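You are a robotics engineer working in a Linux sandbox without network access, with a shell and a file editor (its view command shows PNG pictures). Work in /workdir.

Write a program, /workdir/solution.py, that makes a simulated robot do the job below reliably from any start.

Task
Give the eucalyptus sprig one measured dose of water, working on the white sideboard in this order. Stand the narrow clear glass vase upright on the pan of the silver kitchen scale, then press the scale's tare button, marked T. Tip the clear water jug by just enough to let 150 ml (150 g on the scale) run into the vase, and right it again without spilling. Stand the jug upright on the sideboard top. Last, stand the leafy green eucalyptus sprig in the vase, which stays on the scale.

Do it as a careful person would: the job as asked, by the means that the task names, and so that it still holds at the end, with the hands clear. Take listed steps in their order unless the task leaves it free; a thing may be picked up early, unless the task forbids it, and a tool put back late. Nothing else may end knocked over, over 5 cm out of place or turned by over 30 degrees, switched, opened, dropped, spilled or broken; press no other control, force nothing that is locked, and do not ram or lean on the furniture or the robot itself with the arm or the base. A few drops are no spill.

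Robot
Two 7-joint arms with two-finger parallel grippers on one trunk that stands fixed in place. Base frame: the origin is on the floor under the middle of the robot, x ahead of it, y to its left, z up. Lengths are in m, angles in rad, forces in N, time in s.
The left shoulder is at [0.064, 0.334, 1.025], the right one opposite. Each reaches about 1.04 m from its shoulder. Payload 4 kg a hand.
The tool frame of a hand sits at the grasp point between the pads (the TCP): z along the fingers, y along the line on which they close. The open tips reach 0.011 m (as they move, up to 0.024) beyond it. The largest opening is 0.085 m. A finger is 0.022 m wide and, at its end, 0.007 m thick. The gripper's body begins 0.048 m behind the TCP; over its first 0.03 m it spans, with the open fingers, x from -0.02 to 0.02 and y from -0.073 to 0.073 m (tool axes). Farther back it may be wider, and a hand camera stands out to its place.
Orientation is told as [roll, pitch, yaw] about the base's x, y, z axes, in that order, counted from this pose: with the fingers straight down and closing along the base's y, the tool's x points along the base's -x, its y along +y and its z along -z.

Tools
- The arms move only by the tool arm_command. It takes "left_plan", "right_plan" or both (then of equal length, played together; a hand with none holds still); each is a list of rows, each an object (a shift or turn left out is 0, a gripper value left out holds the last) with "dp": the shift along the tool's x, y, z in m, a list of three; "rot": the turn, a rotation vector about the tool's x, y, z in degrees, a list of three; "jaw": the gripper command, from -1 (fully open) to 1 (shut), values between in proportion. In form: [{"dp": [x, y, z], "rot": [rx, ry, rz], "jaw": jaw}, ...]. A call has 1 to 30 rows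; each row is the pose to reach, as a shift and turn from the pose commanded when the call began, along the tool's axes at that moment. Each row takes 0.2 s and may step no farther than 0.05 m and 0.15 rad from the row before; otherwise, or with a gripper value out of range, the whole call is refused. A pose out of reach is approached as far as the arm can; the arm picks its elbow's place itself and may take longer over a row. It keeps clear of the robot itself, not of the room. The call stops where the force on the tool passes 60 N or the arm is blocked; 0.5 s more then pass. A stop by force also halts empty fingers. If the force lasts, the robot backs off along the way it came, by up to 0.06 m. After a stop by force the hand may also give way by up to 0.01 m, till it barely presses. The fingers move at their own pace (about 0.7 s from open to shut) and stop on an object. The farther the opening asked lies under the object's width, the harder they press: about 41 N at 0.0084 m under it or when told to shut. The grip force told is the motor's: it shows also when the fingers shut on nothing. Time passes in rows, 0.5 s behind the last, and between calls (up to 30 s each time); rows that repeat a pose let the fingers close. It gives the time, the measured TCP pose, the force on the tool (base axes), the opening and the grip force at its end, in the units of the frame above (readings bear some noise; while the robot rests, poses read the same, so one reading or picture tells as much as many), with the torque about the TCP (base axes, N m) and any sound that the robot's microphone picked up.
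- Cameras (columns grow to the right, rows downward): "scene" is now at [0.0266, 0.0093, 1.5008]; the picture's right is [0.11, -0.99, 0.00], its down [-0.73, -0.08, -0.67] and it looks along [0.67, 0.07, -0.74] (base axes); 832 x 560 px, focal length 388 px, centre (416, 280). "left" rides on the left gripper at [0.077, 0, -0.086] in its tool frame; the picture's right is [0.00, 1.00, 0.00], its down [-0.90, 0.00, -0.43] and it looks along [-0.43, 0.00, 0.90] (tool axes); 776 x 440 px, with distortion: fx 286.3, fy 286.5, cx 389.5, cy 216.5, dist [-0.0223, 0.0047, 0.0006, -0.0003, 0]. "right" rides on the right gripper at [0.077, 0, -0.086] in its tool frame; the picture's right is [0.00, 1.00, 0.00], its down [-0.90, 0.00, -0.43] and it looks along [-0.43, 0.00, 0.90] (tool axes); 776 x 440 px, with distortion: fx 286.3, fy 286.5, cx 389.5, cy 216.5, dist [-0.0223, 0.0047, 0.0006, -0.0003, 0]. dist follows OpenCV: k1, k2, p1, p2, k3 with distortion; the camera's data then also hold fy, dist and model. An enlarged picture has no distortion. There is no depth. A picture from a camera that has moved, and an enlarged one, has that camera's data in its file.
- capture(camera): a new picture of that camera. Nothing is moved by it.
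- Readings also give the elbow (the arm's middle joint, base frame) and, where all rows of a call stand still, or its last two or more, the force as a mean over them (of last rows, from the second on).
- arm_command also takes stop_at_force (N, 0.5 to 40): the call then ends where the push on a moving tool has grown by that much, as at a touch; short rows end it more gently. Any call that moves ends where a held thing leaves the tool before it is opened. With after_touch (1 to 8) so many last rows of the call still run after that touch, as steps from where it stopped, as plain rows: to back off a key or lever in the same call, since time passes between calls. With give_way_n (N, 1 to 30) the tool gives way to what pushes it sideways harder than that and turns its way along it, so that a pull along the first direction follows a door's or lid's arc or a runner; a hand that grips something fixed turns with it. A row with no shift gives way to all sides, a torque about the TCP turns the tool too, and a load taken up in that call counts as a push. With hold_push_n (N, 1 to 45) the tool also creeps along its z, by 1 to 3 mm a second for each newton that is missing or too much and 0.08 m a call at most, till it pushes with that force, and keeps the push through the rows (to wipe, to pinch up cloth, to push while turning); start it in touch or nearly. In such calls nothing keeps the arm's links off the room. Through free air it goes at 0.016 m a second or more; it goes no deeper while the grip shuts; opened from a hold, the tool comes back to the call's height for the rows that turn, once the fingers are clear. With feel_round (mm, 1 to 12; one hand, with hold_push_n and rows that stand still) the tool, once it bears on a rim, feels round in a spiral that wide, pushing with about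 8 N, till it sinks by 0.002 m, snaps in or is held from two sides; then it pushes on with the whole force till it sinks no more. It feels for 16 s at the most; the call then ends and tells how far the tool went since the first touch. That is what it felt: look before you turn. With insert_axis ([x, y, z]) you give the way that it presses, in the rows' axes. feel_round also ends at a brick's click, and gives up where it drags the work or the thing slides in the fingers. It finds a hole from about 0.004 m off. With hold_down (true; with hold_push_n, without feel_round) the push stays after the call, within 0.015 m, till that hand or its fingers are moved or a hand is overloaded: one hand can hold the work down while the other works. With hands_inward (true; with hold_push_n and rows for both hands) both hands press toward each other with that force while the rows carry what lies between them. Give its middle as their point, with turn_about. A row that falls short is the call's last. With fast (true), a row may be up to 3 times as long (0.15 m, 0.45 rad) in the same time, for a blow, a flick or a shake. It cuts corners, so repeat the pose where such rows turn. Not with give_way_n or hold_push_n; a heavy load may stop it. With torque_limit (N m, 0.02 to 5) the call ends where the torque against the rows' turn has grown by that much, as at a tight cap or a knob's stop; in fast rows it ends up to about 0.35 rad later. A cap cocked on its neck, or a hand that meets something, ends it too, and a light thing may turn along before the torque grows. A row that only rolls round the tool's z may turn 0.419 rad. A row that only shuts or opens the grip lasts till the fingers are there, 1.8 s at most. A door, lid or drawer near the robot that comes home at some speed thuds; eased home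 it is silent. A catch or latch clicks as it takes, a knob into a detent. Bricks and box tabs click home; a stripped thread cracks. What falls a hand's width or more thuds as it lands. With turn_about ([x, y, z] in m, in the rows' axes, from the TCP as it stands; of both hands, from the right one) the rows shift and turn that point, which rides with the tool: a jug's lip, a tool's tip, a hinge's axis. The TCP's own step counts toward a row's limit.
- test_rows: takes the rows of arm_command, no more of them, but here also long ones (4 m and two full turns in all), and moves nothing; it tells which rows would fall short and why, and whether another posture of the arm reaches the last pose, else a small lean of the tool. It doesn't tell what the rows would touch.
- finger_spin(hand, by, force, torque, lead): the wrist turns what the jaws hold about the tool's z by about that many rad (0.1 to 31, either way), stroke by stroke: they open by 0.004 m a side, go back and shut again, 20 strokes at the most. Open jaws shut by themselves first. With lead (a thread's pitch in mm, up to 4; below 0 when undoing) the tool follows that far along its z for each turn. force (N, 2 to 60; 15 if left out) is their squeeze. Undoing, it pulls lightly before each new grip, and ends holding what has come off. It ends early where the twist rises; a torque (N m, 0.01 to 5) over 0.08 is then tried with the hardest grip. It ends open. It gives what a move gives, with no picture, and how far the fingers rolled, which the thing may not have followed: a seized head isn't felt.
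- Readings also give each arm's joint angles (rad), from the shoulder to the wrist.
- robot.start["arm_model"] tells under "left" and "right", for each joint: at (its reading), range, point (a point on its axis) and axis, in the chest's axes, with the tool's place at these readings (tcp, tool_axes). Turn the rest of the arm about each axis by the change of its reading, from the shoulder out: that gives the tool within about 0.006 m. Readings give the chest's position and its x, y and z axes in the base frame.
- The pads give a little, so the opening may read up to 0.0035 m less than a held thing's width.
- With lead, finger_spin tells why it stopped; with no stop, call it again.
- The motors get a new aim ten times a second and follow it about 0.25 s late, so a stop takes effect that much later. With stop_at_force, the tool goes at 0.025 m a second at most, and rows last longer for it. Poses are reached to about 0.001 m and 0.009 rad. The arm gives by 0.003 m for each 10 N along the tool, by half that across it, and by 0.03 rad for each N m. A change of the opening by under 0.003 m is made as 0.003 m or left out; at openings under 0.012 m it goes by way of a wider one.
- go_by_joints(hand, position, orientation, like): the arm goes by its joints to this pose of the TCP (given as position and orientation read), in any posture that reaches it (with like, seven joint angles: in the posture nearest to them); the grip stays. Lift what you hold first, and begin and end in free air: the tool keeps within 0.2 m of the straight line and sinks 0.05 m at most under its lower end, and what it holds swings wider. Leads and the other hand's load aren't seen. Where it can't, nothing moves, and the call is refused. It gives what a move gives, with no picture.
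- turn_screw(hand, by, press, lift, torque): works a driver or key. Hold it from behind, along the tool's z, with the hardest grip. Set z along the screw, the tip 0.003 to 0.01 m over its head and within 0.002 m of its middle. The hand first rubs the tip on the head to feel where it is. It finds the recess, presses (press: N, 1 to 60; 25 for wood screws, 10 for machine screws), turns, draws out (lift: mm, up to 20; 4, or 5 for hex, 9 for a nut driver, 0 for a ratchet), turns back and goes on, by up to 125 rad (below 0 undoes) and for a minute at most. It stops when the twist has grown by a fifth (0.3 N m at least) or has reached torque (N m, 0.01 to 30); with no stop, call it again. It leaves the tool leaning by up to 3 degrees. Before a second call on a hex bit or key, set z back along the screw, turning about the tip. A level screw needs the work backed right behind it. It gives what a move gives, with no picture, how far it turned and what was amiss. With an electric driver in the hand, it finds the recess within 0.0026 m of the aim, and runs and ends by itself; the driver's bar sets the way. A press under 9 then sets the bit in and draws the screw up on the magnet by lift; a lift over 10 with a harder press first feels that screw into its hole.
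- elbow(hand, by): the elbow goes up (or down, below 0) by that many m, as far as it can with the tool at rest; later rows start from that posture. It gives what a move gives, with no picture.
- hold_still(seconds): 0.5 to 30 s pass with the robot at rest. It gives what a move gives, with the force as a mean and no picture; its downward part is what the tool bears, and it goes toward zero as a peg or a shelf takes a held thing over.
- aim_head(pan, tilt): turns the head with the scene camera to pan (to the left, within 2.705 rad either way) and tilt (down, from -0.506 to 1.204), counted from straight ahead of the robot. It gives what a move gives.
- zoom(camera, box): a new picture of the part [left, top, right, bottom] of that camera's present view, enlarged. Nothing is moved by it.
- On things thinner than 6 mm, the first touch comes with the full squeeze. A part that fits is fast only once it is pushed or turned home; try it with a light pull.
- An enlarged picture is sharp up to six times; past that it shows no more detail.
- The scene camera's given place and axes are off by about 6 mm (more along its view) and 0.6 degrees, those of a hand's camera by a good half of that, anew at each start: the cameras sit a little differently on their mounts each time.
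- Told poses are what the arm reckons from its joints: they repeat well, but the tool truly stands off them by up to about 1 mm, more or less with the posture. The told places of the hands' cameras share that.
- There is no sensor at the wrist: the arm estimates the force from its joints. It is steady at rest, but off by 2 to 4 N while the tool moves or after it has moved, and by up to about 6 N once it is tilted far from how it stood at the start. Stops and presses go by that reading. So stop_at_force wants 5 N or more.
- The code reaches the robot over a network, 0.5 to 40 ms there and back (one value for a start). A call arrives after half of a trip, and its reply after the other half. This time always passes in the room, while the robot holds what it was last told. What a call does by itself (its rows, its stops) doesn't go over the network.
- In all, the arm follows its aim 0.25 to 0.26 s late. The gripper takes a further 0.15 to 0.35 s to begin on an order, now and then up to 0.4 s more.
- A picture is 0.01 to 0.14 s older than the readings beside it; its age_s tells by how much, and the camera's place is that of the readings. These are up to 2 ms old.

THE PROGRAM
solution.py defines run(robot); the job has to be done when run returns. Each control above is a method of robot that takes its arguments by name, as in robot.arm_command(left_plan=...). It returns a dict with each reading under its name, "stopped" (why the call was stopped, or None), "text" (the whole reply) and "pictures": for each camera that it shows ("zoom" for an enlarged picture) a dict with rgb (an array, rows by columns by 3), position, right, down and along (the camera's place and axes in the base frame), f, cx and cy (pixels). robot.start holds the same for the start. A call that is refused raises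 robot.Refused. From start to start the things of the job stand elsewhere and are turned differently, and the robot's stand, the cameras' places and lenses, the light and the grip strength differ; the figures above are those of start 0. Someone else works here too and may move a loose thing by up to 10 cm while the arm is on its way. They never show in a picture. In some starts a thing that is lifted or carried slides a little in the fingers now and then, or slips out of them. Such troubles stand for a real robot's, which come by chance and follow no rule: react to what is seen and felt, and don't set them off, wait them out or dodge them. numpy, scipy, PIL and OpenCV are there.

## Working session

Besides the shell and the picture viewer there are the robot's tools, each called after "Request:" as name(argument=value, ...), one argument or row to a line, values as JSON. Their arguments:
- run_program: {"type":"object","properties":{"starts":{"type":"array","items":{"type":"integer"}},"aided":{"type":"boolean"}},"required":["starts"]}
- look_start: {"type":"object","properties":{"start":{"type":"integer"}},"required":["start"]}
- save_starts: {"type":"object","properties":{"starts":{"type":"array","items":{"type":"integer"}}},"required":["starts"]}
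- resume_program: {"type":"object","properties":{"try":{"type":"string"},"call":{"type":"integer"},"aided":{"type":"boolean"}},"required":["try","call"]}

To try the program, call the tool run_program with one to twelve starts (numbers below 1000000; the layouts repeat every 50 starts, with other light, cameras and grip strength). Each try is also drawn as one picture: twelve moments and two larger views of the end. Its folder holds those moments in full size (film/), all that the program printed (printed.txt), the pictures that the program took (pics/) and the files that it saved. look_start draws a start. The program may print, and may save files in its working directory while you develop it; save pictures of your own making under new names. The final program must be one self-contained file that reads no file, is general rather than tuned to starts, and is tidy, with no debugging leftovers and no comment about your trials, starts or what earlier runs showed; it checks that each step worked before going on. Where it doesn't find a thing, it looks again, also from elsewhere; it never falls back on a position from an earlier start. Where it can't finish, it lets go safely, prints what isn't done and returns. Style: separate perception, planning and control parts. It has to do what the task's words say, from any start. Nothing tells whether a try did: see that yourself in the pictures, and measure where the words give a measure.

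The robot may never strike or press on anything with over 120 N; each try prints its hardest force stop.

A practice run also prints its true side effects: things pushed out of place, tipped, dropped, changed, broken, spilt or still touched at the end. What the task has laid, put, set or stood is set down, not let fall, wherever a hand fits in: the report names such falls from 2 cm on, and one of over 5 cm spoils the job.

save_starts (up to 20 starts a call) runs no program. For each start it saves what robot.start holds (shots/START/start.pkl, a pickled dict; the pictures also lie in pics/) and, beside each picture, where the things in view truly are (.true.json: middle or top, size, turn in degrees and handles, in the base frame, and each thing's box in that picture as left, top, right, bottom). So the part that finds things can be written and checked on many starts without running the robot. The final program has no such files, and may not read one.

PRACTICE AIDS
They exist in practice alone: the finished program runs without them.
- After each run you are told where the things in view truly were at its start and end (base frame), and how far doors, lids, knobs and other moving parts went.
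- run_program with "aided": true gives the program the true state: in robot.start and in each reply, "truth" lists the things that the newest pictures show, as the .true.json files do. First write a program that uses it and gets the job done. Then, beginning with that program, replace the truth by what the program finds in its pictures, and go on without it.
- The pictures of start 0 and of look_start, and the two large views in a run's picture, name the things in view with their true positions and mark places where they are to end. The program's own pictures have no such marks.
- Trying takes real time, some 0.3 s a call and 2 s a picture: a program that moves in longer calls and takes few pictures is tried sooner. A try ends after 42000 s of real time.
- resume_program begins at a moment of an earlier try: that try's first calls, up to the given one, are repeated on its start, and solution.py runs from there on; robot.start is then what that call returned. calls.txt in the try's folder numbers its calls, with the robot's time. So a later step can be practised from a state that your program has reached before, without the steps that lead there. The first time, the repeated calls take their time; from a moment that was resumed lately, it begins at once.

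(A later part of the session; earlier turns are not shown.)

```bash
cd /workdir && cat src/0_head.py src/1_perception.py
```

```text
"""Give a eucalyptus sprig one measured dose of water.

The right hand stands the vase on the scale, presses the tare button and then holds
its camera where it sees the display, the vase and the jug's lip. The left hand turns
the jug's handle to where it can be held, pours by the display, stands the jug down
and stands the sprig in the vase.

Parts: the things, geometry, perception, planning, control, the job.
Poses are 4 x 4 matrices in the base frame; lengths are in m, angles in degrees
(joint angles in rad).
"""
import contextlib
import itertools
import warnings
from dataclasses import dataclass, replace

import cv2
import numpy as np
from scipy.spatial import KDTree
from scipy.spatial.transform import Rotation

# ======================================================================================
# The things
# ======================================================================================

DOSE = 150                      # g of water
TOP = 0.82                      # height of the sideboard top
DEPTH = 0.44                    # from the wall to its front edge
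AHEAD = np.array([0.78, 0.03, TOP])     # where the head looks first
NEAREST_THING = 0.56            # x that the hands stay short of till the top has been seen

# Vase: origin under the middle of its foot.
VASE_HEIGHT = 0.16
VASE_RIM = 0.0417               # radius of the middle of the rim
VASE_FLOOR = 0.013              # thickness of its bottom
VASE_HOLD = 0.085               # height at which the fingers take it

# Scale: origin in the middle of the pan, x away from the display.
PAN = TOP + 0.018
BUTTON = np.array([-0.104, -0.055, 0.003])
BUTTON_RADIUS = 0.009
DISPLAY = np.array([-0.104, 0.0, 0.0])
DISPLAY_SIZE = np.array([0.024, 0.06, 0.0])
SCALE_MIDDLE = np.array([-0.018, 0.0, 0.0])
SCALE_SIZE = np.array([0.22, 0.17, 0.0])

# Jug: origin under the middle of its foot, x toward the handle.
JUG_HEIGHT = 0.21
JUG_RIM = 0.0485
JUG_BELLY = 0.06
JUG_FOOT = 0.05
JUG_WEIGHT = 15.0               # N, well filled
JUG_CENTRE = np.array([0.01, 0.0, 0.085])
LIP = np.array([-0.0615, 0.0, JUG_HEIGHT])
SPOUT_SPREAD = 24.0             # the angle round the rim over which the spout fades out
HANDLE = np.array([0.105, 0.0, 0.134])
GRAMS_PER_DEGREE = 23.0         # water that one more degree of tilt lets out

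# Sprig, as it lies: x toward the tip, origin under the pair of leaves that the fingers take.
# Both leaves of that pair stand high off the top, so that they sit deep between the pads.
SPRIG_LEVEL = TOP + 0.007
SPRIG_GRAMS = 8
LEAF_HEIGHT = 0.014
LEAF_SPACING = 0.024
STEM = np.array([[-223, 19, -3], [-161, 6, -3], [-136, 2, -3]]) / 1000     # its bare part
LEAVES = np.array([                                                         # their outline
    [-128, 23, -1], [-137, -19, 1], [-122, -29, 1], [-96, -28, 3], [-73, -27, 7], [-49, -25, 0],
    [-26, -22, 3], [-2, -18, 7], [19, -14, 0], [47, -8, -1], [48, 4, 0], [44, 20, 0], [19, 16, 1],
    [-1, 17, 6], [-24, 17, 6], [-47, 18, 0], [-69, 20, 7], [-91, 24, 3], [-115, 29, 0],
    [-128, 23, -1]]) / 1000


class Trouble(Exception):
    """A step did not work out."""


# ======================================================================================
# Geometry
# ======================================================================================

X, Y, Z = np.eye(3)
inverse = np.linalg.inv


def make_pose(origin=(0, 0, 0), turn=(0, 0, 0)):
    """Pose, or stack of poses, from an origin and a rotation vector."""
    origin, turn = np.broadcast_arrays(np.asarray(origin, float), np.asarray(turn, float))
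    pose = np.zeros(origin.shape[:-1] + (4, 4))
    rotation = Rotation.from_rotvec(np.radians(turn).reshape(-1, 3)).as_matrix()
    pose[..., :3, :3] = rotation.reshape(origin.shape + (3,))
    pose[..., :3, 3] = origin
    pose[..., 3, 3] = 1
    return pose


def turn_about(point, turn):
    """The motion that turns about a point."""
    return make_pose(point, turn) @ make_pose(-np.asarray(point))


def moved(pose, shift):
    """The pose, shifted along the base's axes."""
    return make_pose(shift) @ pose


def backed(tool, distance):
    """The tool pose, drawn back along its fingers."""
    return tool @ make_pose(-distance * Z)


def tool_pose(point, heading, pitch):
    """Fingers at a point, with a heading and a downward pitch; the camera is on top."""
    return (make_pose(point, heading * Z) @ make_pose(turn=(90 + pitch) * Y)
            @ make_pose(turn=180 * Z))


def place(pose, points):
    """Where a point, or an array of points, of a posed thing lies."""
    points = np.asarray(points, float)
    placed = np.atleast_2d(points) @ np.swapaxes(pose[..., :3, :3], -1, -2)
    placed = placed + pose[..., None, :3, 3]
    return placed if points.ndim > 1 else placed[..., 0, :]


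def origin_of(pose):
    return pose[..., :3, 3]


def turn_of(pose):
    return np.degrees(Rotation.from_matrix(pose[..., :3, :3]).as_rotvec())


def heading_of(vector):
    return np.degrees(np.arctan2(vector[1], vector[0]))


def yaw_of(pose):
    return wrapped(heading_of(pose[:3, 1]) - 90)


def tilt_of(pose):
    return np.degrees(np.arccos(np.clip(pose[2, 2], -1, 1)))


def toward(heading):
    """Level unit vector, or vectors, of a heading."""
    angle = np.radians(heading)
    return np.stack([np.cos(angle), np.sin(angle), 0 * angle], -1)


def wrapped(angle):
    return (angle + 180) % 360 - 180


def length(vector):
    return np.linalg.norm(vector, axis=-1)


def gap(first, second):
    """Distance and angle between two poses."""
    change = inverse(first) @ second
    return length(origin_of(change)), length(turn_of(change))


def near(first, second, distance, angle):
    apart, turned = gap(first, second)
    return apart < distance and turned < angle


def blend(first, second, shares):
    """Poses at these shares of the straight way between two poses."""
    shares = np.asarray(shares, float)[:, None]
    turns = make_pose(turn=shares * turn_of(inverse(first) @ second))
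    return moved(first @ turns, shares * (origin_of(second) - origin_of(first)))


def lattice(*axes):
    """Every combination of the values given for each axis, one to a row."""
    return np.stack(np.meshgrid(*axes, indexing="ij"), -1).reshape(-1, len(axes)).astype(float)


# ======================================================================================
# Perception: fitting outlines to pictures
# ======================================================================================

def camera_pose(picture):
    pose = make_pose(picture["position"])
    pose[:3, :3] = np.column_stack([picture["right"], picture["down"], picture["along"]])
    return pose


class View:
    """An enlarged picture of what lies round a point. Pixels are complex: column + i row."""

    def __init__(self, picture, point, correction=(0, 0, 0)):
        self.pose = camera_pose(picture) @ make_pose(correction)
        self.focus = picture["f"]
        self.centre = complex(picture["cx"] - 0.5, picture["cy"] - 0.5)
        self.scale = self.focus / place(inverse(self.pose), point)[2]
        self.colours = np.log(picture["rgb"].astype(np.float32) + 10)
        self.light = self.colours @ np.float32([0.3, 0.4, 0.3])
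        self.green = self.colours @ np.float32([-0.5, 1.0, -0.5])

    def project(self, points):
        x, y, z = np.moveaxis((points - origin_of(self.pose)) @ self.pose[:3, :3], -1, 0)
        return self.centre + self.focus * (x + 1j * y) / np.maximum(z, 0.01)

    def shows(self, pixels):
        rows, columns = self.light.shape
        return (np.abs(pixels.real / columns - 0.5) < 0.5) & (np.abs(pixels.imag / rows - 0.5) < 0.5)

    def blurred(self, layer, width):
        return cv2.GaussianBlur(layer, (0, 0), float(np.clip(width * self.scale, 0.6, 15)))

    def across(self, strokes, reach):
        """The pixel in the middle of each stroke, and a step from there to its left."""
        ends = self.project(strokes)
        along = ends[..., 1::2] - ends[..., 0::2]
        depth = np.maximum((strokes[..., ::2, :] - origin_of(self.pose)) @ self.pose[:3, 2], 0.01)
        step = -1j * np.maximum(reach * self.focus / depth, 2) * along / (np.abs(along) + 1e-9)
        return ends[..., 0::2] + along / 2, step


def sample(layer, pixels):
    return cv2.remap(layer, pixels.real.astype(np.float32), pixels.imag.astype(np.float32),
                     cv2.INTER_LINEAR, borderMode=cv2.BORDER_REPLICATE)


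def strokes_along(corners, parts=1):
    """A line through the corners as short strokes: start, end, start, end and so on."""
    corners = np.asarray(corners, float)
    points = np.linspace(corners[:-1], corners[1:], parts + 1, axis=1)
    return np.stack([points[:, :-1], points[:, 1:]], 2).reshape(-1, 3)


def ring(middle, radius, parts):
    return strokes_along(middle + radius * toward(np.linspace(0, 360, parts + 1)))


def evidence(contrast, usual):
    """Mean support, 1 at the most, that the contrasts along an outline give."""
    return (contrast / (np.abs(contrast) + usual)).mean(-1)


def dark_line(view, strokes, reach):
    """Rates poses by how well the strokes lie on a thin dark line."""
    layer = view.blurred(view.light, reach / 3)

    def rate(poses):
        middle, step = view.across(place(poses, strokes), reach)
        beside = np.minimum(sample(layer, middle + step), sample(layer, middle - step))
        return evidence(np.maximum(beside - sample(layer, middle), 0), 0.15)
    return rate


def edge(view, layer, strokes, reach, usual):
    """Rates poses by how much higher the layer is to the left of the strokes."""
    layer = view.blurred(layer, reach)

    def rate(poses):
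        middle, step = view.across(place(poses, strokes), reach)
        return evidence(sample(layer, middle + step) - sample(layer, middle - step), usual)
    return rate


def together(*rates):
    return lambda poses: sum(rate(poses) for rate in rates) / len(rates)


def best_of(rate, poses, count=1):
    ratings = [rate(part) for part in np.array_split(poses, len(poses) // 2000 + 1)]
    return poses[np.argsort(-np.concatenate(ratings))[:count]].squeeze()


def refine(rate, pose, shift, turn, pivot=(0, 0, 0)):
    """The best pose within about this shift and turn along its own axes, and its rating."""
    chance = np.random.default_rng(0)
    middle, spread = np.zeros(6), np.eye(6)
    for _ in range(10):
        changes = middle + chance.normal(size=(300, 6)) @ np.linalg.cholesky(spread).T
        poses = (pose @ make_pose(pivot + changes[:, :3] * shift, changes[:, 3:] * turn)
                 @ make_pose(-np.asarray(pivot)))
        ratings = rate(poses)
        best = np.argsort(0.001 * length(changes) ** 2 - ratings)[:30]
        middle = changes[best].mean(0)
        spread = 0.25 * spread + 0.75 * np.cov(changes[best].T)
    return poses[best[0]], ratings[best[0]]


# ======================================================================================
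# Perception: the things
# ======================================================================================

GRAIN = 0.01                    # of the map of the other things on the top


def box(middle, size):
    """The eight corners of a box."""
    return middle + lattice(*[(-0.5, 0.5)] * 3) * size


def filled(corners, step):
    """Points all through the upright box round these corners."""
    return lattice(*map(np.arange, corners.min(0), corners.max(0) + step / 2, [step] * 3))


def slides_about(pivot, *axes):
    """Ways to sit in the fingers: each mix of shifts along x, y, z and turns about the pivot."""
    mixes = lattice(*axes)
    return make_pose(pivot + mixes[:, :3], mixes[:, 3:]) @ make_pose(-pivot)


class Shape:
    """How a thing is found: first by a mark that looks alike at any turn, then as a whole."""
    name = None
    level = TOP                 # height of its origin
    mark = np.zeros(3)
    bounds = None               # what a close look has to show
    turns = make_pose(turn=np.arange(0, 360, 6)[:, None] * Z)
    candidates = 40             # so many places of the mark are tried at every turn
    nudges = make_pose()[None]  # tried on the best of them
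    reaches = (0.006, 0.003)    # how far beside the outline each round of the search looks
    least = 0.33                # rating under which the thing counts as not seen
    held_bounds = None          # what a look has to show while it is in the hand

    def rate_mark(self, view, reach):
        raise NotImplementedError

    def rate(self, view, reach):
        raise NotImplementedError

    def find(self, view, region):
        """The pose of the thing if its mark is over this level region, else None."""
        turns = make_pose(self.mark) @ self.turns @ make_pose(-self.mark)
        spots = filled(region, 0.004) - self.mark * (X + Y)
        for reach in self.reaches:
            likely = best_of(self.rate_mark(view, reach), make_pose(spots), self.candidates)
            rate = self.rate(view, reach)
            pose = best_of(rate, (likely[:, None] @ turns).reshape(-1, 4, 4))
            pose = best_of(rate, pose @ self.nudges)
            pose, rating = refine(rate, pose, reach / 2, 3 * Z * (len(turns) > 1), self.mark)
            spots = filled(box(place(pose, self.mark) - self.mark, 0.012), 0.001)
        self.rating = rating
        return moved(pose, (region[0, 2] - pose[2, 3]) * Z) if rating > self.least else None

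    def find_held(self, view, guess):
        """The pose of the thing, which may have slid and turned in the fingers, else None."""
        raise NotImplementedError


class Vase(Shape):
    """Clear glass hardly shows, but its rim is a dark line."""
    name = "vase"
    mark = (VASE_HEIGHT - 0.001) * Z
    bounds = held_bounds = box(mark, (0.09, 0.09, 0))
    turns = make_pose()[None]
    slides = slides_about(VASE_HOLD * Z, np.arange(-0.021, 0.022, 0.003), [0],
                          np.arange(-0.036, 0.007, 0.003), [0], np.arange(-30, 31, 3), [0])

    def rate_mark(self, view, reach):
        return dark_line(view, ring(self.mark, VASE_RIM, 24), reach)

    def rate(self, view, reach):
        return dark_line(view, ring(self.mark, VASE_RIM, 48), reach)

    def find_held(self, view, guess):
        pose = best_of(self.rate(view, 0.005), guess @ self.slides)
        for reach in (0.005, 0.003):
            pose, rating = refine(self.rate(view, reach), pose, reach / 2, 3 * Y, self.mark)
        self.rating = rating
        return pose if rating > 0.7 * self.least else None


class Jug(Shape):
    """Found by its rim; the spout tells where the handle is."""
    name = "jug"
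    mark = (JUG_HEIGHT - 0.001) * Z
    bounds = held_bounds = box(mark, (0.13, 0.13, 0))
    least = 0.38
    slides = slides_about(HANDLE, *[(-0.004, 0, 0.004)] * 2, np.arange(-0.024, 0.009, 0.004),
                          (-6, 0, 6), np.arange(-20, 21, 1.5), (-5, -2.5, 0, 2.5, 5))

    def rate_mark(self, view, reach):
        return dark_line(view, ring(self.mark, JUG_RIM, 24), reach)

    def rate(self, view, reach):
        angles = np.linspace(-180, 180, 61)
        radii = JUG_RIM - (LIP[0] + JUG_RIM) * np.exp(-(angles / SPOUT_SPREAD) ** 2)
        return dark_line(view, strokes_along(self.mark - radii[:, None] * toward(angles)), reach)

    def find_held(self, view, guess):
        for starts in (guess[None], guess @ self.slides):
            pose = best_of(self.rate(view, 0.009), starts)
            for reach in (0.007, 0.003):
                pose, rating = refine(self.rate(view, reach), pose, reach / 2, 400 * reach, HANDLE)
            if rating > 0.52:
                break
        self.rating = rating
        return pose if rating > 0.8 * self.least else None


class Scale(Shape):
    """Found by its black button and the green display beside it."""
    name = "scale"
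    level = PAN
    mark = BUTTON * (1, 1, 0.2)
    bounds = box(DISPLAY - 0.017 * Y, (0.03, 0.1, 0))
    candidates = 150
    reaches = (0.005,)
    least = 0.47

    def rate_mark(self, view, reach):
        return edge(view, -view.light, ring(self.mark, BUTTON_RADIUS, 12), reach / 3, 0.4)

    def rate_display(self, view, reach):
        frame = strokes_along(box(DISPLAY, DISPLAY_SIZE)[[0, 4, 6, 2, 0]], 8)
        return edge(view, view.green, frame, reach / 4, 0.04)

    def rate(self, view, reach):
        return together(self.rate_mark(view, reach), self.rate_display(view, reach))


class Sprig(Shape):
    """Found by its green leaves and dark stem, lying on either face."""
    name = "sprig"
    level = SPRIG_LEVEL
    mark = -2 * LEAF_SPACING * X
    bounds = box(-0.086 * X, (0.28, 0.07, 0))
    held_bounds = STEM
    turns = np.vstack([Shape.turns, Shape.turns @ make_pose(turn=180 * X)])
    candidates = 600
    nudges = make_pose(filled(box(0, (0.06, 0.016, 0)), 0.002)[:, None],
                       np.arange(-5, 6)[:, None] * Z).reshape(-1, 4, 4)
    reaches = (0.004,)
    least = 0.38

    def rate_mark(self, view, reach):
        green = view.blurred(view.green, reach)
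        beside = ring(self.mark, 0.05, 6)[::2]
        return lambda poses: np.median(
            sample(green, view.project(place(poses, [self.mark])))
            - sample(green, view.project(place(poses, beside))), axis=-1)

    def rate(self, view, reach):
        outline = strokes_along(LEAVES, 2)
        return together(edge(view, view.green, outline, reach, 0.08),
                        edge(view, -view.light, outline, reach, 0.4),
                        dark_line(view, strokes_along(STEM, 5), 1.5 * reach))

    def find_held(self, view, guess):
        stem = dark_line(view, strokes_along(STEM, 20), 0.007)
        beyond = dark_line(view, strokes_along([STEM[0], 1.25 * STEM[0] - STEM[1] / 4], 5), 0.007)
        pose = best_of(stem, guess @ make_pose(turn=np.arange(-35, 35, 0.4)[:, None] * Y))
        pose, rating = refine(lambda poses: stem(poses) - beyond(poses) / 8, pose, 0.008 * X, Y)
        self.rating = rating
        return pose if rating > 0.55 else None


VASE, JUG, SCALE, SPRIG = Vase(), Jug(), Scale(), Sprig()


def find_pads(view, tool):
    """The shift, along the camera's axes, that puts the open fingers where the view shows them."""
    sides = np.array([[(11, 43.5, -26.5), (11, 43.5, 8)], [(8, 42.5, 11), (-8, 42.5, 11)],
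                      [(-11, 42.5, 7), (-11, 42.5, -26.5)], [(11, 49, -26.5), (11, 44, -26.5)]])
    pad = np.vstack([strokes_along(side / 1000, 7) for side in sides])
    pads = np.vstack([pad, pad[::-1] * (1, -1, 1)])
    shifts = make_pose(filled(box(0, 0.024), 0.002))
    seen = best_of(edge(view, -view.light, pads, 0.001, 0.2), tool @ shifts)
    seen, rating = refine(edge(view, -view.light, pads, 0.0004, 0.2), seen, 0.0015, 0)
    return (origin_of(tool) - origin_of(seen)) @ view.pose[:3, :3] * (rating > 0.55)


def find_wall(views):
    """The x of the wall, from the dark gap behind the sideboard."""
    gap_line = strokes_along([-0.3 * Y, 0.3 * Y], 40)
    trials = lattice(np.arange(0.85, 1.25, 0.003), [0], [TOP], np.arange(-3, 3.1, 0.5))
    poses = make_pose(trials[:, :3], trials[:, 3:] * Z)
    return best_of(together(*(dark_line(view, gap_line, 0.012) for view in views)), poses)[0, 3]


def find_clutter(views, region):
    """Points of the dark or coloured things on the top: what no view shows to be white."""
    spots = filled(region, GRAIN)
    points = spots[:, None] + np.arange(0.025, 0.36, GRAIN)[:, None] * Z
    solid, witnesses = np.ones(points.shape[:2], bool), np.zeros(points.shape[:2])
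    for view in views:
        top = view.project(spots)
        tint = view.colours - np.median(sample(view.colours, top[view.shows(top)][None]), 1)
        shade = tint.mean(-1)
        marked = np.uint8((shade < -0.6) | (length(tint - shade[..., None]) > 0.15))
        marked = cv2.dilate(cv2.erode(marked, np.ones((4, 4))), np.ones((13, 13)))
        pixels = view.project(points)
        solid &= (sample(marked, pixels) > 0) | ~view.shows(pixels)
        witnesses += view.shows(pixels)
    solid &= witnesses > 1
    solid &= solid[:, :4].any(1, keepdims=True)
    return points[np.logical_or.accumulate(solid[:, ::-1], 1)[:, ::-1]]


# ======================================================================================
# Perception: the display
# ======================================================================================

DOT = 0.000275                  # size of a pixel of the straightened display
CELL = (40, 55)                 # width and height of a digit's cell in these pixels
UNIT = 62                       # width of the " g" behind the digits
LINE = 65                       # height of the text, down to the tail of the g
SIGNS = "0123456789-"
FONT = """
|  .::.     ..     ....    ..:.      ...  .::::.   ....   ......   ....    ..:.          |
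| :++++.  .+++    :++++:  :++++:    .++:  ++++++  .++++: .++++++. :+::+:  :+++#:         |
|.++ .++ .+:++   .++. ++..++  ++.   +++: .+:      ++. ::      :+ .+:  :+..++..++         |
|.#:  ++. . ++    ..  :+. .   ++.  :+.+: .+: .   .+:         .+: .+:  :+..#:  :#.        |
|.#:  :#.   ++       .++    .:+:  .+..+: .+++++. .+::+:.     ++   :+::+: .#:  :#:        |
|.#:  :#.   ++      .++.    +#+.  +: .+: .++::++..++::++    :+.   .++++.  ++::+#:        |
|.#:  :#.   ++     .++.     ..++.:+. .+:      :#:.#:  :#.   ++   .+:  :+. .+++:#:    ++++|
|.#:  +#.   ++    .++.    ..  :#:++++++++ .   :#:.+:  :#:  .+:   :+:  .+:     :#.    ++++|
| ++..++    ++.   ++.    .#+..+#:....:+:..#+..+#. ++. ++.  :+.   .+:  :+. ++ .++         |
| :#+#+. .++##++..##++++: +####+     .+:  +####:  .+++#:   ++.    ++++++  :####:         |
|  .::.   .::::...::::::.  .::.       ..   .::.    .::.    ..      .::.    .::.          |
"""


def sign_cells(view, scale):
    """The ink of each sign before the unit, with a margin; none if the text is partly hidden."""
    scale, _ = refine(SCALE.rate_display(view, 0.003), scale, 0.002, Z, DISPLAY)
    rows, columns = DOT * np.mgrid[-40:41, -103:104][..., None]
    face = sample(view.blurred(view.light, DOT),
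                  view.project(place(scale, DISPLAY - rows * X - columns * Y)))
    darkest, paper = np.percentile(face, (2, 70))
    ink = np.clip((paper - face) / max(paper - darkest, 0.2), 0, 1).astype(np.float32)
    left, top, width, height = cv2.boundingRect(cv2.medianBlur(np.uint8(ink > 0.5), 5))
    if not 45 < height < 78 or abs(2 * left + width - ink.shape[1]) > 14:
        return []
    text = cv2.resize(ink[top:top + height, left:left + width], (width * LINE // height, LINE))
    ends = range(text.shape[1] - UNIT, 10, -CELL[0])[::-1]
    text = np.pad(text, ((6, 0), (CELL[0] + 7, 0)))
    return [text[:CELL[1] + 8, end:end + CELL[0] + 14] for end in ends]


def read_display(view, scale):
    """The grams that the display shows, or None."""
    shades = [[" .:+#".find(mark) for mark in line.strip("|")] for line in FONT.strip().split("\n")]
    signs = [cv2.resize(sign, CELL) for sign in np.hsplit(np.float32(shades), len(SIGNS))]
    text = ""
    for cell in sign_cells(view, scale):
        likeness = [cv2.matchTemplate(cell, sign, cv2.TM_CCOEFF_NORMED).max() for sign in signs]
        text += SIGNS[np.argmax(likeness)] if max(likeness) > 0.8 else "?"
    return int(text) if text.removeprefix("-").isdigit() else None
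```

```bash
cd /workdir && cat src/2_arm.py src/3_plans.py
```

```text
# ======================================================================================
# Planning: the arm
# ======================================================================================

REST = np.array([-0.35, -0.3, 0.0, 1.9, 0.0, 0.7, 0.0])    # clear of the head camera's view
LOOKOUT = np.array([0.25, *REST[1:]])                      # the same, swung inward
SHOULDER_STRENGTH = 34.0        # N m; under more, the arm sinks
WRIST_BACK = 0.31               # from the TCP to the wrist joint
WRIST_REACH = (0.265, 0.727)    # from the shoulder
WIDE = 0.085                    # the largest opening
POURING_GRIP = tool_pose(HANDLE, -90, 0)    # in the jug's frame


def hand_balls(opening):
    """Balls (x, y, z, radius) in the tool frame that cover fingers, camera and wrist."""
    half = opening / 2
    side = [(0, half + 0.004, 0.005, 0.012), (0, half + 0.012, -0.025, 0.016),
            (0, 0.036 + 0.4 * half, -0.06, 0.022), (0.055, 0.025, -0.15, 0.025)]
    middle = [(0, 0, -0.105, 0.043), (0.085, 0, -0.105, 0.03), (0, 0, -0.16, 0.047),
              (0, 0, -0.23, 0.047), (0, 0, -WRIST_BACK, 0.065)]
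    return np.array(side + [(x, -y, z, r) for x, y, z, r in side] + middle)


@dataclass
class Space:
    """What the arm has to keep off."""
    wall: float
    posts: list = ()            # x, y, radius and height of each
    balls: list = ()            # x, y, z and radius of each
    clutter: KDTree = None
    top: float = TOP

    def gaps(self, points, radii):
        """The gaps between each set of balls and the top, the wall and each thing in the way."""
        distances = [points[..., 2] - self.top, self.wall - points[..., 0]]
        for x, y, radius, height in self.posts:
            beside = length(points[..., :2] - (x, y)) - radius
            above = points[..., 2] - height
            corner = np.hypot(np.maximum(beside, 0), np.maximum(above, 0))
            distances.append(corner + np.minimum(np.maximum(beside, above), 0))
        distances += [length(points - ball[:3]) - ball[3] for ball in self.balls]
        gaps = [distance - radii for distance in distances]
        if self.clutter is not None:    # its map errs on the large side, so it counts less
            distance = self.clutter.query(points, distance_upper_bound=0.14)[0]
            gaps.append((distance - radii) / 2 + 0.024)
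        return np.stack(gaps, -1).min(-2)

    def clearance(self, points, radii):
        return self.gaps(points, radii).min(-1)

    def way(self, start, goal, balls):
        """Tool poses from start to goal; they bend toward the robot where that gives room."""
        def worth(bend):
            poses = [start, *moved(blend(start, goal, (0.15, 0.85)), -bend * X), goal]
            passed = np.vstack([blend(first, second, np.linspace(0.2, 0.8, 5))
                                for first, second in zip(poses, poses[1:])])
            room = self.clearance(place(passed, balls[:, :3]), balls[:, 3]).min()
            return min(room, 0.04) - 0.1 * bend, poses[1:]
        return max(map(worth, np.arange(0, 0.09, 0.02)), key=lambda pair: pair[0])[1]


@dataclass
class Plan:
    """Tool poses to pass, by name and in order, and the posture in which to begin."""
    poses: dict
    cost: float = 0.0
    loaded: tuple = ()          # names of the poses in which the hand bears the jug
    posture: np.ndarray = None

    def __getitem__(self, name):
        return self.poses[name]

    def following(self, motion):
        return replace(self, poses={name: motion @ pose for name, pose in self.poses.items()})


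class Arm:
    """Kinematics of one arm; every method works on a stack of postures."""

    def __init__(self, start, side):
        model = start["arm_model"][side]
        chest = make_pose(start["chest position"])
        chest[:3, :3] = np.transpose(start["chest axes"])
        self.at = np.array(model["at"])
        self.low, self.high = np.transpose(model["range"])
        self.points = place(chest, model["point"])
        self.axes = np.array(model["axis"]) @ chest[:3, :3].T
        self.axes /= length(self.axes)[:, None]
        tool = make_pose(model["tcp"])
        tool[:3, :3] = np.transpose(model["tool_axes"])
        self.tool = make_pose(origin_of(chest @ tool), turn_of(chest @ tool))
        self.shoulder = self.points[1]
        self.seeds = np.array([
            [0.3 * swing, 0.7, swing, 1.5, twist, bend, roll] for swing, twist, bend, roll
            in itertools.product(np.linspace(-1.5, 1.5, 9), (-1.6, 0, 1.6), (-1, 1), (-1.5, 1.5))])

    def forward(self, postures):
        """Tool poses, and a point on and the direction of each joint's axis."""
        frame, points, axes = np.tile(np.eye(4), (len(postures), 1, 1)), [], []
        for point, axis, angle in zip(self.points, self.axes, (postures - self.at).T):
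            points.append(place(frame, point))
            axes.append(frame[:, :3, :3] @ axis)
            frame = frame @ turn_about(point, np.degrees(angle)[:, None] * axis)
        return frame @ self.tool, np.stack(points, 1), np.stack(axes, 1)

    def solve(self, postures, targets, rounds):
        """Take postures to the target poses by the least joint motion; tell which arrive."""
        for _ in range(rounds):
            tools, points, axes = self.forward(postures)
            error = np.hstack([origin_of(targets) - origin_of(tools),
                               0.3 * np.radians(turn_of(targets @ inverse(tools)))])
            effect = np.dstack([np.cross(axes, origin_of(tools)[:, None] - points), 0.3 * axes])
            damped = effect.transpose(0, 2, 1) @ effect + 2e-4 * np.eye(6)
            step = (effect @ np.linalg.solve(damped, error[..., None]))[..., 0]
            postures = postures + step / np.maximum(1, np.abs(step).max(1)[:, None] / 0.4)
        return postures, length(error) < 0.003

    def shoulder_torque(self, postures):
        """Gravity's torque on the shoulder while the hand holds the jug for pouring."""
        tools, points, axes = self.forward(postures)
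        shoulder, elbow, wrist = points[:, 1], points[:, 3], points[:, 5]
        load = place(inverse(POURING_GRIP), JUG_CENTRE)
        moment = (19.4 * (elbow - shoulder) + 29.3 * (wrist - shoulder) + 3.15 * tools[:, :3, 2]
                  + JUG_WEIGHT * (place(tools, load) - shoulder))
        return np.abs((np.cross(moment, Z) * axes[:, 1]).sum(1))

    def gaps(self, postures, space, balls=None):
        """The gaps of the links to the trunk and to all in the way, and of any balls given."""
        tools, points, _ = self.forward(postures)
        elbow, wrist = points[:, 3], points[:, 5]
        links = np.stack([elbow, (elbow + wrist) / 2, wrist], 1)
        gaps = [length(links[..., :2]).min(1) - 0.2, space.gaps(links, 0.07)]
        if balls is not None:
            gaps.append(space.gaps(place(tools, balls[:, :3]), balls[:, 3]))
        return np.column_stack(gaps)

    def strain(self, postures, space):
        """Cost of postures near a joint's end, near things or with a low elbow."""
        spare = np.minimum(postures - self.low, self.high - postures).min(1)
        room = self.gaps(postures, space).min(1)
        cost = (8 * np.maximum(0.3 - spare, 0) + 40 * np.maximum(0.05 - room, 0)
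                + 3 * np.maximum(postures[:, 1] - 1.3, 0))
        return np.where((spare > 0.04) & (room > 0.01), cost, np.inf)

    def choose(self, plans, now, space, balls):
        """The best of the plans that the arm can follow, with its posture; None if none."""
        ranked, things = [], replace(space, top=-np.inf)    # the plans mind the top themselves
        for plan in plans:
            poses = np.array(list(plan.poses.values()))
            reach = length(origin_of(backed(poses, WRIST_BACK)) - self.shoulder)
            room = things.clearance(place(poses, balls[:, :3]), balls[:, 3]).min()
            if WRIST_REACH[0] < reach.min() and reach.max() < WRIST_REACH[1] and room > 0:
                ranked.append(replace(plan, cost=plan.cost + 100 * max(0.03 - room, 0)))
        ranked.sort(key=lambda plan: plan.cost)
        for first in range(0, min(len(ranked), 48), 12):
            best = self._best_followed(ranked[first:first + 12], now, space)
            if best:
                return best
        return None

    def _best_followed(self, plans, now, space):
        seeds = np.vstack([self.seeds, now])
        owner = np.repeat(np.arange(len(plans)), len(seeds))
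        names = list(plans[0].poses)
        begins, arrived = self.solve(np.tile(seeds, (len(plans), 1)),
                                     np.array([plan[names[0]] for plan in plans])[owner], 25)
        begins = np.radians(wrapped(np.degrees(begins)))
        usable = np.flatnonzero(arrived & np.isfinite(self.strain(begins, space)))
        if not len(usable):
            return None
        kinds = np.column_stack([owner, np.round(begins / 0.25)])[usable]
        usable = usable[np.unique(kinds, axis=0, return_index=True)[1]]
        owner, begins = owner[usable], begins[usable]
        postures, strain, torque = begins, self.strain(begins, space), np.zeros(len(begins))
        for before, name in zip(names, names[1:]):
            way = np.array([blend(plan[before], plan[name], (0.25, 0.5, 0.75, 1))
                            for plan in plans])
            for targets in way[owner].transpose(1, 0, 2, 3):
                postures, arrived = self.solve(postures, targets, 4)
                strain = np.maximum(strain, np.where(arrived, self.strain(postures, space), np.inf))
            if name in plans[0].loaded:
                torque = np.maximum(torque, self.shoulder_torque(postures))
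        cost = (np.array([plan.cost for plan in plans])[owner] + strain
                + 0.15 * np.abs(begins - now).sum(1) + 0.1 * np.abs(postures - begins).sum(1)
                + 0.6 * np.maximum(torque - (SHOULDER_STRENGTH - 4), 0))
        cost[torque > SHOULDER_STRENGTH] = np.inf
        best = np.argmin(cost)
        if not np.isfinite(cost[best]):
            return None
        return replace(plans[owner[best]], posture=begins[best], cost=cost[best])

    def route(self, start, goal, space, balls):
        """Postures that lead from start to goal through free air, in short swings."""
        chance = np.random.default_rng(0)
        vias = start + chance.uniform(size=(300, 7)) * (goal - start)
        vias[:, :4] += chance.uniform(size=(300, 1)) * (REST[:4] - vias[:, :4])
        vias = np.clip(vias + chance.normal(0, 0.2, vias.shape), self.low + 0.1, self.high - 0.1)
        vias = vias[np.argsort(length(vias - start) + length(vias - goal))]
        ways = [np.array([start, goal]), *(np.array([start, via, goal]) for via in vias)]
        for (room, growth), way in itertools.product(((0.05, 0.06), (0.03, 0)), ways):
            if self._is_free(way, space, balls, room, growth):
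                return [stage for ends in zip(way, way[1:]) for stage in self._swings(*ends)]
        raise Trouble("there is no free way for the arm")

    def _is_free(self, way, space, balls, room, growth):
        """Whether each gap is this roomy, or grows by so much a rad from a tighter end."""
        postures = np.linspace(way[:-1], way[1:], 30, axis=1).reshape(-1, 7)
        gaps = self.gaps(postures, space, balls)
        from_ends = np.abs(postures[:, None] - postures[[0, -1]]).max(-1, keepdims=True)
        wanted = (gaps[[0, -1]] - 0.006 + growth * from_ends).min(1)
        return np.all(gaps >= np.minimum(wanted, room))

    def _swings(self, start, goal):
        """Split a swing till the tool keeps close to a straight line in each part."""
        way = origin_of(self.forward(np.linspace(start, goal, 12))[0])
        bulge = length(way - np.linspace(way[0], way[-1], 12)).max()
        if bulge < 0.12 and way[:, 2].min() > min(way[0, 2], way[-1, 2]) - 0.025:
            return [goal]
        middle = (start + goal) / 2
        return self._swings(start, middle) + self._swings(middle, goal)


# ======================================================================================
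# Planning: the steps
# ======================================================================================

HANDLE_OPENING = 0.043          # lets one finger pass between the handle and the jug
RIM_OPENING = 0.034
SPRIG_OPENING = 0.064
SPRIG_PINCHES = (0.0385, 0.034, 0.03)   # the fingers close on the leaves no more than it takes
VASE_GRIP = tool_pose(VASE_HOLD * Z, 0, 25)
HANDY_YAW = 95.0                # of the jug: its handle points to the robot's left
SAG = 16.0                      # by which the upright jug hangs forward in the fingers
POURING_TILT = 55.0             # from here on the lip is over the vase
LAST_TILT = 92.0
# The lip's way: the jug's tilt, and how far the lip is before and over the vase's mouth.
LIP_WAY = np.array([[0, 0.085, 0.09], [25, 0.065, 0.07], [42, 0.045, 0.045],
                    [POURING_TILT, 0.016, 0.026], [68, 0.012, 0.02]])
FLOW_RANGE = (1.5, 8.0)         # g/s
STEP_TIME = 0.85                # s from one reading of the display to the next
LIFTING_X = 0.8                 # farther out than this the filled jug is heavy for the arm
BULK = {                        # balls (x, y, z, radius) that stand for a carried thing
    VASE: lattice([0], [0], (0.05, 0.09, 0.13), [0.045]),
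    JUG: lattice([0], [0], (0.06, 0.11, 0.16), [0.062]),
    SPRIG: lattice(np.arange(-0.21, 0.05, 0.04), [0.005], [0], [0.025])}


@dataclass
class World:
    """What has been seen: the wall, the things of the job and the other things."""
    wall: float
    poses: dict
    clutter: KDTree = None

    def __getitem__(self, shape):
        return self.poses[shape]

    def space(self, balls, without=None):
        posts = {VASE: [(0, VASE_RIM + 0.002, VASE_HEIGHT)],
                 JUG: [(0, JUG_BELLY + 0.002, JUG_HEIGHT), (HANDLE[0] - 0.01, 0.02, 0.19)]}
        if SPRIG in self.poses and self[SPRIG][2, 3] > TOP + VASE_HEIGHT:
            posts[SPRIG] = [(0, 0.06, 0.06)]
        return Space(self.wall, [
            (*place(self[shape], out * X)[:2], radius, self[shape][2, 3] + height)
            for shape in posts if shape is not without and shape in self.poses
            for out, radius, height in posts[shape]], balls, self.clutter)

    def gap_to_scale(self, spots):
        beyond = np.abs(place(inverse(self[SCALE]), spots) - SCALE_MIDDLE) - SCALE_SIZE / 2
        return length(np.maximum(beyond[:, :2], 0))

    def room_on_top(self, spots):
        """Gap from each spot on the top to its edges and to all on it but the jug."""
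        sprig = place(self[SPRIG], np.vstack([LEAVES, strokes_along(STEM, 3)]))
        return np.min([self.gap_to_scale(spots), KDTree(sprig).query(spots)[0],
                       self.clutter.query(spots + 0.025 * Z)[0], self.wall - spots[:, 0],
                       spots[:, 0] - (self.wall - DEPTH)], axis=0)

    def pan_spot(self):
        """Where the vase is to stand: from mid-pan a little toward the arm that pours."""
        return origin_of(self[SCALE]) + (-0.013, 0.008, 0)

    def vase_on_pan(self):
        return length(origin_of(self[VASE]) - origin_of(self[SCALE])) < 0.04

    def mouth(self):
        return place(self[VASE], VASE_HEIGHT * Z)


def reach_poses(grip, short, back, up):
    """The way to a grip: from where the camera sees the thing, by a stop just short of it."""
    return {"hover": moved(backed(grip, back), up * Z), "before": backed(grip, short), "grip": grip}


def vase_plans(world):
    for first, last in lattice(range(-50, 21, 10), (-20, 0)):
        grip = make_pose(origin_of(world[VASE]), first * Z) @ VASE_GRIP
        down = make_pose(world.pan_spot(), last * Z) @ VASE_GRIP
        yield Plan({**reach_poses(grip, 0.065, 0.11, 0.06), "down": down,
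                    "clear": backed(down, 0.08)}, (abs(first + 15) + abs(first - last)) / 30)


def tare_plans(world):
    for heading, pitch in lattice(range(-30, 31, 15), (50, 60)):
        tips = tool_pose(place(world[SCALE], BUTTON), heading, pitch)
        press = tips @ make_pose((0.009, 0, -0.024))    # the lower edge of the shut tips presses
        yield Plan({"hover": backed(press, 0.1), "before": backed(press, 0.07),
                    "over": moved(press, 0.012 * Z), "press": press},
                   abs(heading + 10) / 30 + (60 - pitch) / 30)


def watch_plans(world):
    """Poses of the right hand that show the display between its fingers, and both rims."""
    for bearing, distance in lattice((35, 45, 55, 65), (0.19, 0.23)):
        point = world.mouth() - distance * toward(bearing) + 0.11 * Z
        heading = heading_of(place(world[SCALE], DISPLAY) - point)
        yield Plan({"watch": tool_pose(point, heading - 5, 22)},
                   abs(bearing - 45) / 15 + 10 * (0.23 - distance))


def holding(jug, sag):
    """The tool pose that holds the jug in this pose when it sags by so much."""
    return jug @ turn_about(HANDLE, sag * Y) @ POURING_GRIP


def pouring(world, yaw, tilt):
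    """The jug's pose at this tilt on the lip's way."""
    before, over = (np.interp(tilt, LIP_WAY[:, 0], column) for column in LIP_WAY.T[1:])
    lip = world.mouth() + before * toward(yaw) + over * Z
    return make_pose(lip, yaw * Z) @ make_pose(turn=-tilt * Y) @ make_pose(-LIP)


def tipping_of(jug):
    """The jug's tilt toward its spout."""
    return np.degrees(np.arctan2(jug[2, 0], jug[2, 2]))


def handle_poses(grip):
    """The way to a level grip of the handle, beginning where the camera looks down on the rim."""
    poses = reach_poses(grip, 0.045, 0.09, 0.125)
    return {**poses, "hover": poses["hover"] @ make_pose(turn=-15 * Y)}


def pour_plans(world, jug):
    if abs(wrapped(yaw_of(jug) - HANDY_YAW)) > 42:
        return
    for yaw in (85, 95, 105, 115):
        yield Plan({**handle_poses(jug @ POURING_GRIP),
                    "lifted": holding(moved(jug, 0.045 * Z), SAG),
                    "upright": holding(pouring(world, yaw, 0), SAG),
                    "tipped": holding(pouring(world, yaw, 68), SAG / 3),
                    "emptied": holding(pouring(world, yaw, LAST_TILT), 0)},
                   abs(yaw - HANDY_YAW) / 30, ("lifted", "upright", "tipped"))


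def tilt_step(missing, flow, begun):
    """How much farther to tip the jug, for an even flow that dies down as the dose gets full."""
    if not begun:
        return np.clip(missing / 30, 0.4, 1.5)
    wanted = np.clip(missing / 7, *FLOW_RANGE)
    return (STEP_TIME * wanted + wanted - flow) / GRAMS_PER_DEGREE


def turn_plans(world, wanted):
    """Strokes that turn the standing jug toward a yaw, pinching its rim from the side."""
    jug, space = world[JUG], world.space((), without=JUG)
    missing = wrapped(wanted - yaw_of(jug))
    for turn in (missing, *range(-100, 101, 20)):
        left_over = abs(wrapped(missing - turn))
        shares = np.linspace(0, 1, 9)[:, None]
        handle = place(jug @ make_pose(turn=shares * turn * Z), [HANDLE])
        room = space.clearance(handle, 0.018).min()
        if abs(turn) > 110 or left_over > abs(missing) - 5 or room < 0:
            continue
        for heading, side, pitch in lattice(range(-65, 66, 5), (-90, 90), (30, 40)):
            if not 45 < abs(wrapped(heading + side - yaw_of(jug))) < 135:
                continue                                # the handle or the spout is in the way
            if abs(heading + turn) > 70:
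                continue
            rim = place(jug, JUG_HEIGHT * Z) + (JUG_RIM - 0.002) * toward(heading + side)
            grip = tool_pose(rim - 0.003 * (Z + toward(heading)), heading, pitch)
            half, full = (turn_about(origin_of(jug), share * turn * Z) @ grip for share in (0.5, 1))
            yield Plan({**reach_poses(grip, 0.05, 0.09, 0.01), "half": half, "turned": full,
                        "clear": backed(full, 0.06)},
                       left_over / 8 + abs(heading + turn / 2 + 10) / 40 + (40 - pitch) / 20)


def slide_plans(world):
    """Pulls at the handle that bring the standing jug to where the arm can lift it."""
    jug = world[JUG]
    for shift in lattice(np.arange(-0.2, -0.03, 0.02), np.arange(-0.04, 0.05, 0.02), [0]):
        passed = origin_of(jug) + np.linspace(0.3, 1, 5)[:, None] * shift
        room = world.room_on_top(passed).min() - JUG_FOOT
        for side in (180, -90, 90) if room > 0 else ():
            grip = jug @ tool_pose(HANDLE, side, 0)
            slid = moved(grip, shift)
            yield Plan({**handle_poses(grip), "slid": slid, "clear": backed(slid, 0.06)},
                       40 * abs(passed[-1, 0] - LIFTING_X + 0.01) + 10 * abs(shift[1])
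                       + 100 * max(0.025 - room, 0))


def sprig_grip(sprig, lean):
    """Fingers down across the leaves, leaning by so much, their ends just over the top."""
    pair = 0 if tilt_of(sprig) < 90 else -1     # face down, the next pair of leaves stands higher
    leaves = place(sprig, pair * LEAF_SPACING * X) * (X + Y) + (TOP + LEAF_HEIGHT) * Z
    cosine, sine, _ = toward(abs(lean))
    overlap = (LEAF_HEIGHT - 0.0018 - 0.011 * sine) / cosine
    return backed(tool_pose(leaves, heading_of(sprig[:3, 0]), 90 - lean), 0.022 - overlap)


def jug_rest_plans(world, upright):
    """Ways to stand the held jug where it leaves the hand room at the sprig."""
    balls = hand_balls(SPRIG_OPENING)
    picking = place(backed(sprig_grip(world[SPRIG], 0), 0.05), balls[:, :3])
    spots = origin_of(world[JUG]) + lattice(*[np.arange(-0.09, 0.1, 0.03)] * 2, [0])
    for spot, room in zip(spots, world.room_on_top(spots) - JUG_FOOT):
        for yaw in (60, 78, 95, 112) if room > 0.008 else ():
            jug = make_pose(spot, yaw * Z)
            free = World(world.wall, {JUG: jug}).space(()).clearance(picking, balls[:, 3])
            down = holding(jug, SAG)
            yield Plan({"upright": upright, "over": moved(down, 0.045 * Z), "down": down,
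                        "clear": backed(down, 0.07)},
                       150 * max(0.03 - room, 0) + 100 * max(0.05 - free, 0) + abs(yaw - 90) / 60
                       + 5 * length(spot - origin_of(world[JUG])) + 30 * max(spot[0] - LIFTING_X, 0),
                       ("over", "down"))


def hanging(stem_end, heading, sprig):
    """The pose of the sprig, lying on the same face, held upright by a level hand."""
    held = inverse(sprig_grip(sprig, 0)) @ sprig
    pose = tool_pose((0, 0, 0), heading, 0) @ held @ make_pose(turn=-heading_of(-STEM[0]) * Z)
    return moved(pose, stem_end - place(pose, STEM[0]))


def sprig_plans(world):
    for lean in (0, -10, 10, -18, 18, -26, 26, -35, 35):
        grip = sprig_grip(world[SPRIG], lean)
        for up in (0.13, 0.09):
            yield Plan({**reach_poses(grip, 0.05, up, 0), "lifted": backed(grip, up)},
                       abs(lean) / 12 + 20 * (0.13 - up))


def insert_plans(world, grip):
    """Ways to lower the sprig, held with this pose in the tool frame, into the vase."""
    floor = place(world[VASE], (VASE_FLOOR + 0.005) * Z)
    for heading in range(-60, 21, 10):
        over, down = (hanging(end, heading, world[SPRIG]) @ inverse(grip)
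                      for end in (world.mouth() + 0.035 * Z, floor))
        yield Plan({"over": over, "down": down, "clear": moved(down, -0.1 * toward(heading))},
                   abs(heading + 20) / 30)
```

```bash
cd /workdir && cat src/4_hand.py
```

```text
# ======================================================================================
# Control
# ======================================================================================

class Hand:
    """Moves one arm and its gripper. Both hands share the dict of the newest readings."""

    def __init__(self, robot, side, readings):
        self.robot, self.side, self.readings = robot, side, readings
        self.arm = Arm(robot.start, side)
        self.camera = Camera(robot, side, robot.start["pictures"][side], self)
        self.load = None        # the shape that it holds
        self.grip = None        # that shape's pose in the tool frame
        self.errand = None      # the plan and the opening with which it last went up to a thing

    def reading(self, name):
        return np.array(self.readings[f"{self.side}_{name}"])

    @property
    def pose(self):
        turn = Rotation.from_euler("xyz", self.reading("orientation")).as_rotvec(degrees=True)
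        return make_pose(self.reading("position"), turn) @ make_pose(turn=180 * Y)

    @property
    def posture(self):
        return self.reading("joint angles")

    @property
    def opening(self):
        return float(self.reading("gripper_width"))

    def play(self, steps, opening=None, **options):
        """Send rows, given as poses in the present tool frame; tell why they stopped."""
        jaw = {} if opening is None else {"jaw": float(np.clip(1 - 2 * opening / WIDE, -1, 1))}
        rows = [{"dp": origin_of(step).tolist(), "rot": turn_of(step).tolist(), **jaw}
                for step in steps]
        self.readings.update(self.robot.arm_command(**{f"{self.side}_plan": rows}, **options))
        return self.readings["stopped"]

    def glide(self, poses, speed=0.15, turn_speed=28.0, **options):
        """Pass the poses with a soft start and end; tell why the motion stopped, if it did."""
        poses = [self.pose, *poses]
        times = [max(apart / speed, turned / turn_speed, 1e-3)
                 for apart, turned in map(gap, poses, poses[1:])]
        count = int(np.ceil(sum(times) / 0.2)) + 2
        pace = np.minimum(np.minimum(np.arange(count) + 1, count - np.arange(count)), 3)
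        marks = np.interp(np.cumsum(pace) / pace.sum() * sum(times),
                          np.cumsum([0] + times), np.arange(len(poses)))
        legs = np.minimum(marks.astype(int), len(times) - 1)
        way = np.array([blend(poses[leg], poses[leg + 1], [mark - leg])[0]
                        for leg, mark in zip(legs, marks)])
        for part in np.array_split(way, -(-count // 30)):
            stopped = self.play(inverse(self.pose) @ part, **options)
            if stopped:
                return stopped
            if not near(self.pose, part[-1], 0.012, 2.5):
                return "it fell short"
        return None

    def move(self, *poses, **options):
        """Pass the poses through free air."""
        stopped = self.glide(poses, **options)
        if stopped:
            raise Trouble(f"the {self.side} hand did not get through: {stopped}")

    def feel(self, *poses, force=8.0, speed=0.025):
        """Go slowly and stop at a touch; tell whether there was one."""
        return bool(self.glide(poses, speed=speed, stop_at_force=force))

    def lower(self, depth):
        """Go down till the load stands. A touch counts once a second try gets no farther."""
        goal = moved(self.pose, -depth * Z)
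        touches = []
        while len(touches) < 2 or not near(*touches[-2:], 0.004, 2):
            if len(touches) > 5 or not self.feel(goal, force=5.5, speed=0.012):
                raise Trouble(f"the {self.load.name} found no footing")
            touches.append(self.pose)

    def holds(self, force=2):
        """Whether the fingers press on something, by more than this force."""
        return self.reading("gripper_force") > force and self.opening > 0.002

    def set_opening(self, opening):
        """Drive the fingers toward an opening; tell the one that they reach."""
        if self.play([np.eye(4)], opening):
            self.play([np.eye(4)], opening)
        return self.opening

    def load_balls(self):
        """Balls in the tool frame that cover the load."""
        balls = BULK[self.load]
        return np.column_stack([place(self.grip, balls[:, :3]), balls[:, 3]])

    def balls(self):
        """Balls in the base frame that cover the hand and the forearm."""
        balls = hand_balls(self.opening)
        joints = self.arm.forward(self.posture[None])[1][0]
        return np.vstack([np.column_stack([place(self.pose, balls[:, :3]), balls[:, 3]]),
                          np.column_stack([np.linspace(joints[3], joints[5], 4), [0.06] * 4])])

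    def swing(self, posture, space, carried=()):
        """Go by the joints to a posture, keeping the hand and the carried balls clear."""
        if np.abs(posture - self.posture).max() > 0.05:
            balls = np.vstack([hand_balls(self.opening), *carried])
            for stage in self.arm.route(self.posture, posture, space, balls):
                self._swing_to(stage, splits=3)
            self.wait(0.5)

    def _swing_to(self, posture, splits):
        tool = self.arm.forward(posture[None])[0][0] @ make_pose(turn=180 * Y)
        with warnings.catch_warnings():
            warnings.simplefilter("ignore")     # level fingers: roll and yaw share an axis
            angles = Rotation.from_matrix(tool[:3, :3]).as_euler("xyz")
        try:
            self.readings.update(self.robot.go_by_joints(
                hand=self.side, position=origin_of(tool).tolist(),
                orientation=angles.tolist(), like=posture.tolist()))
        except self.robot.Refused:
            if not splits:
                raise
            self._swing_to((self.posture + posture) / 2, splits - 1)
            self._swing_to(posture, splits - 1)
        if self.readings["stopped"]:
            raise Trouble(f"the {self.side} arm was stopped: {self.readings['stopped']}")

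    def wait(self, seconds):
        self.readings.update(self.robot.hold_still(seconds=seconds))


class Camera:
    """Takes enlarged pictures. It rides on a hand, or else stays where the picture was taken."""

    def __init__(self, robot, name, picture, hand=None):
        self.robot, self.name, self.hand = robot, name, hand
        self.focus, self.centre = picture["f"], np.array([picture["cx"], picture["cy"]])
        self.size = np.array(picture["rgb"].shape[1::-1])
        self.mount = inverse(hand.pose if hand else np.eye(4)) @ camera_pose(picture)
        self.correction = np.zeros(3)   # of its told place, along its own axes
        self.dazzled = np.median(picture["rgb"]) > 250

    @property
    def pose(self):
        return self.hand.pose @ self.mount if self.hand else self.mount

    def look(self, points, margin):
        """A view of the points and a margin round them; None if their middle is out of sight."""
        middle = points.mean(0)
        local = place(inverse(self.pose), np.vstack([middle, points]))
        pixels = self.centre + self.focus * local[:, :2] / np.maximum(local[:, 2:], 0.01)
        if self.dazzled or not np.all((pixels[0] > 0) & (pixels[0] < self.size)):
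            return None
        spare = margin * self.focus / local[0, 2]
        low, high = np.clip([pixels.min(0) - spare, pixels.max(0) + spare], 0, self.size)
        half = self.size / 2 * max(((high - low) / self.size).max(), 1 / 8)
        aim = np.clip((low + high) / 2, half, self.size - half)
        frame = np.rint([aim - half, aim + half]).astype(int).ravel().tolist()
        picture = self.robot.zoom(camera=self.name, box=frame)["pictures"]["zoom"]
        return View(picture, middle, self.correction)
```

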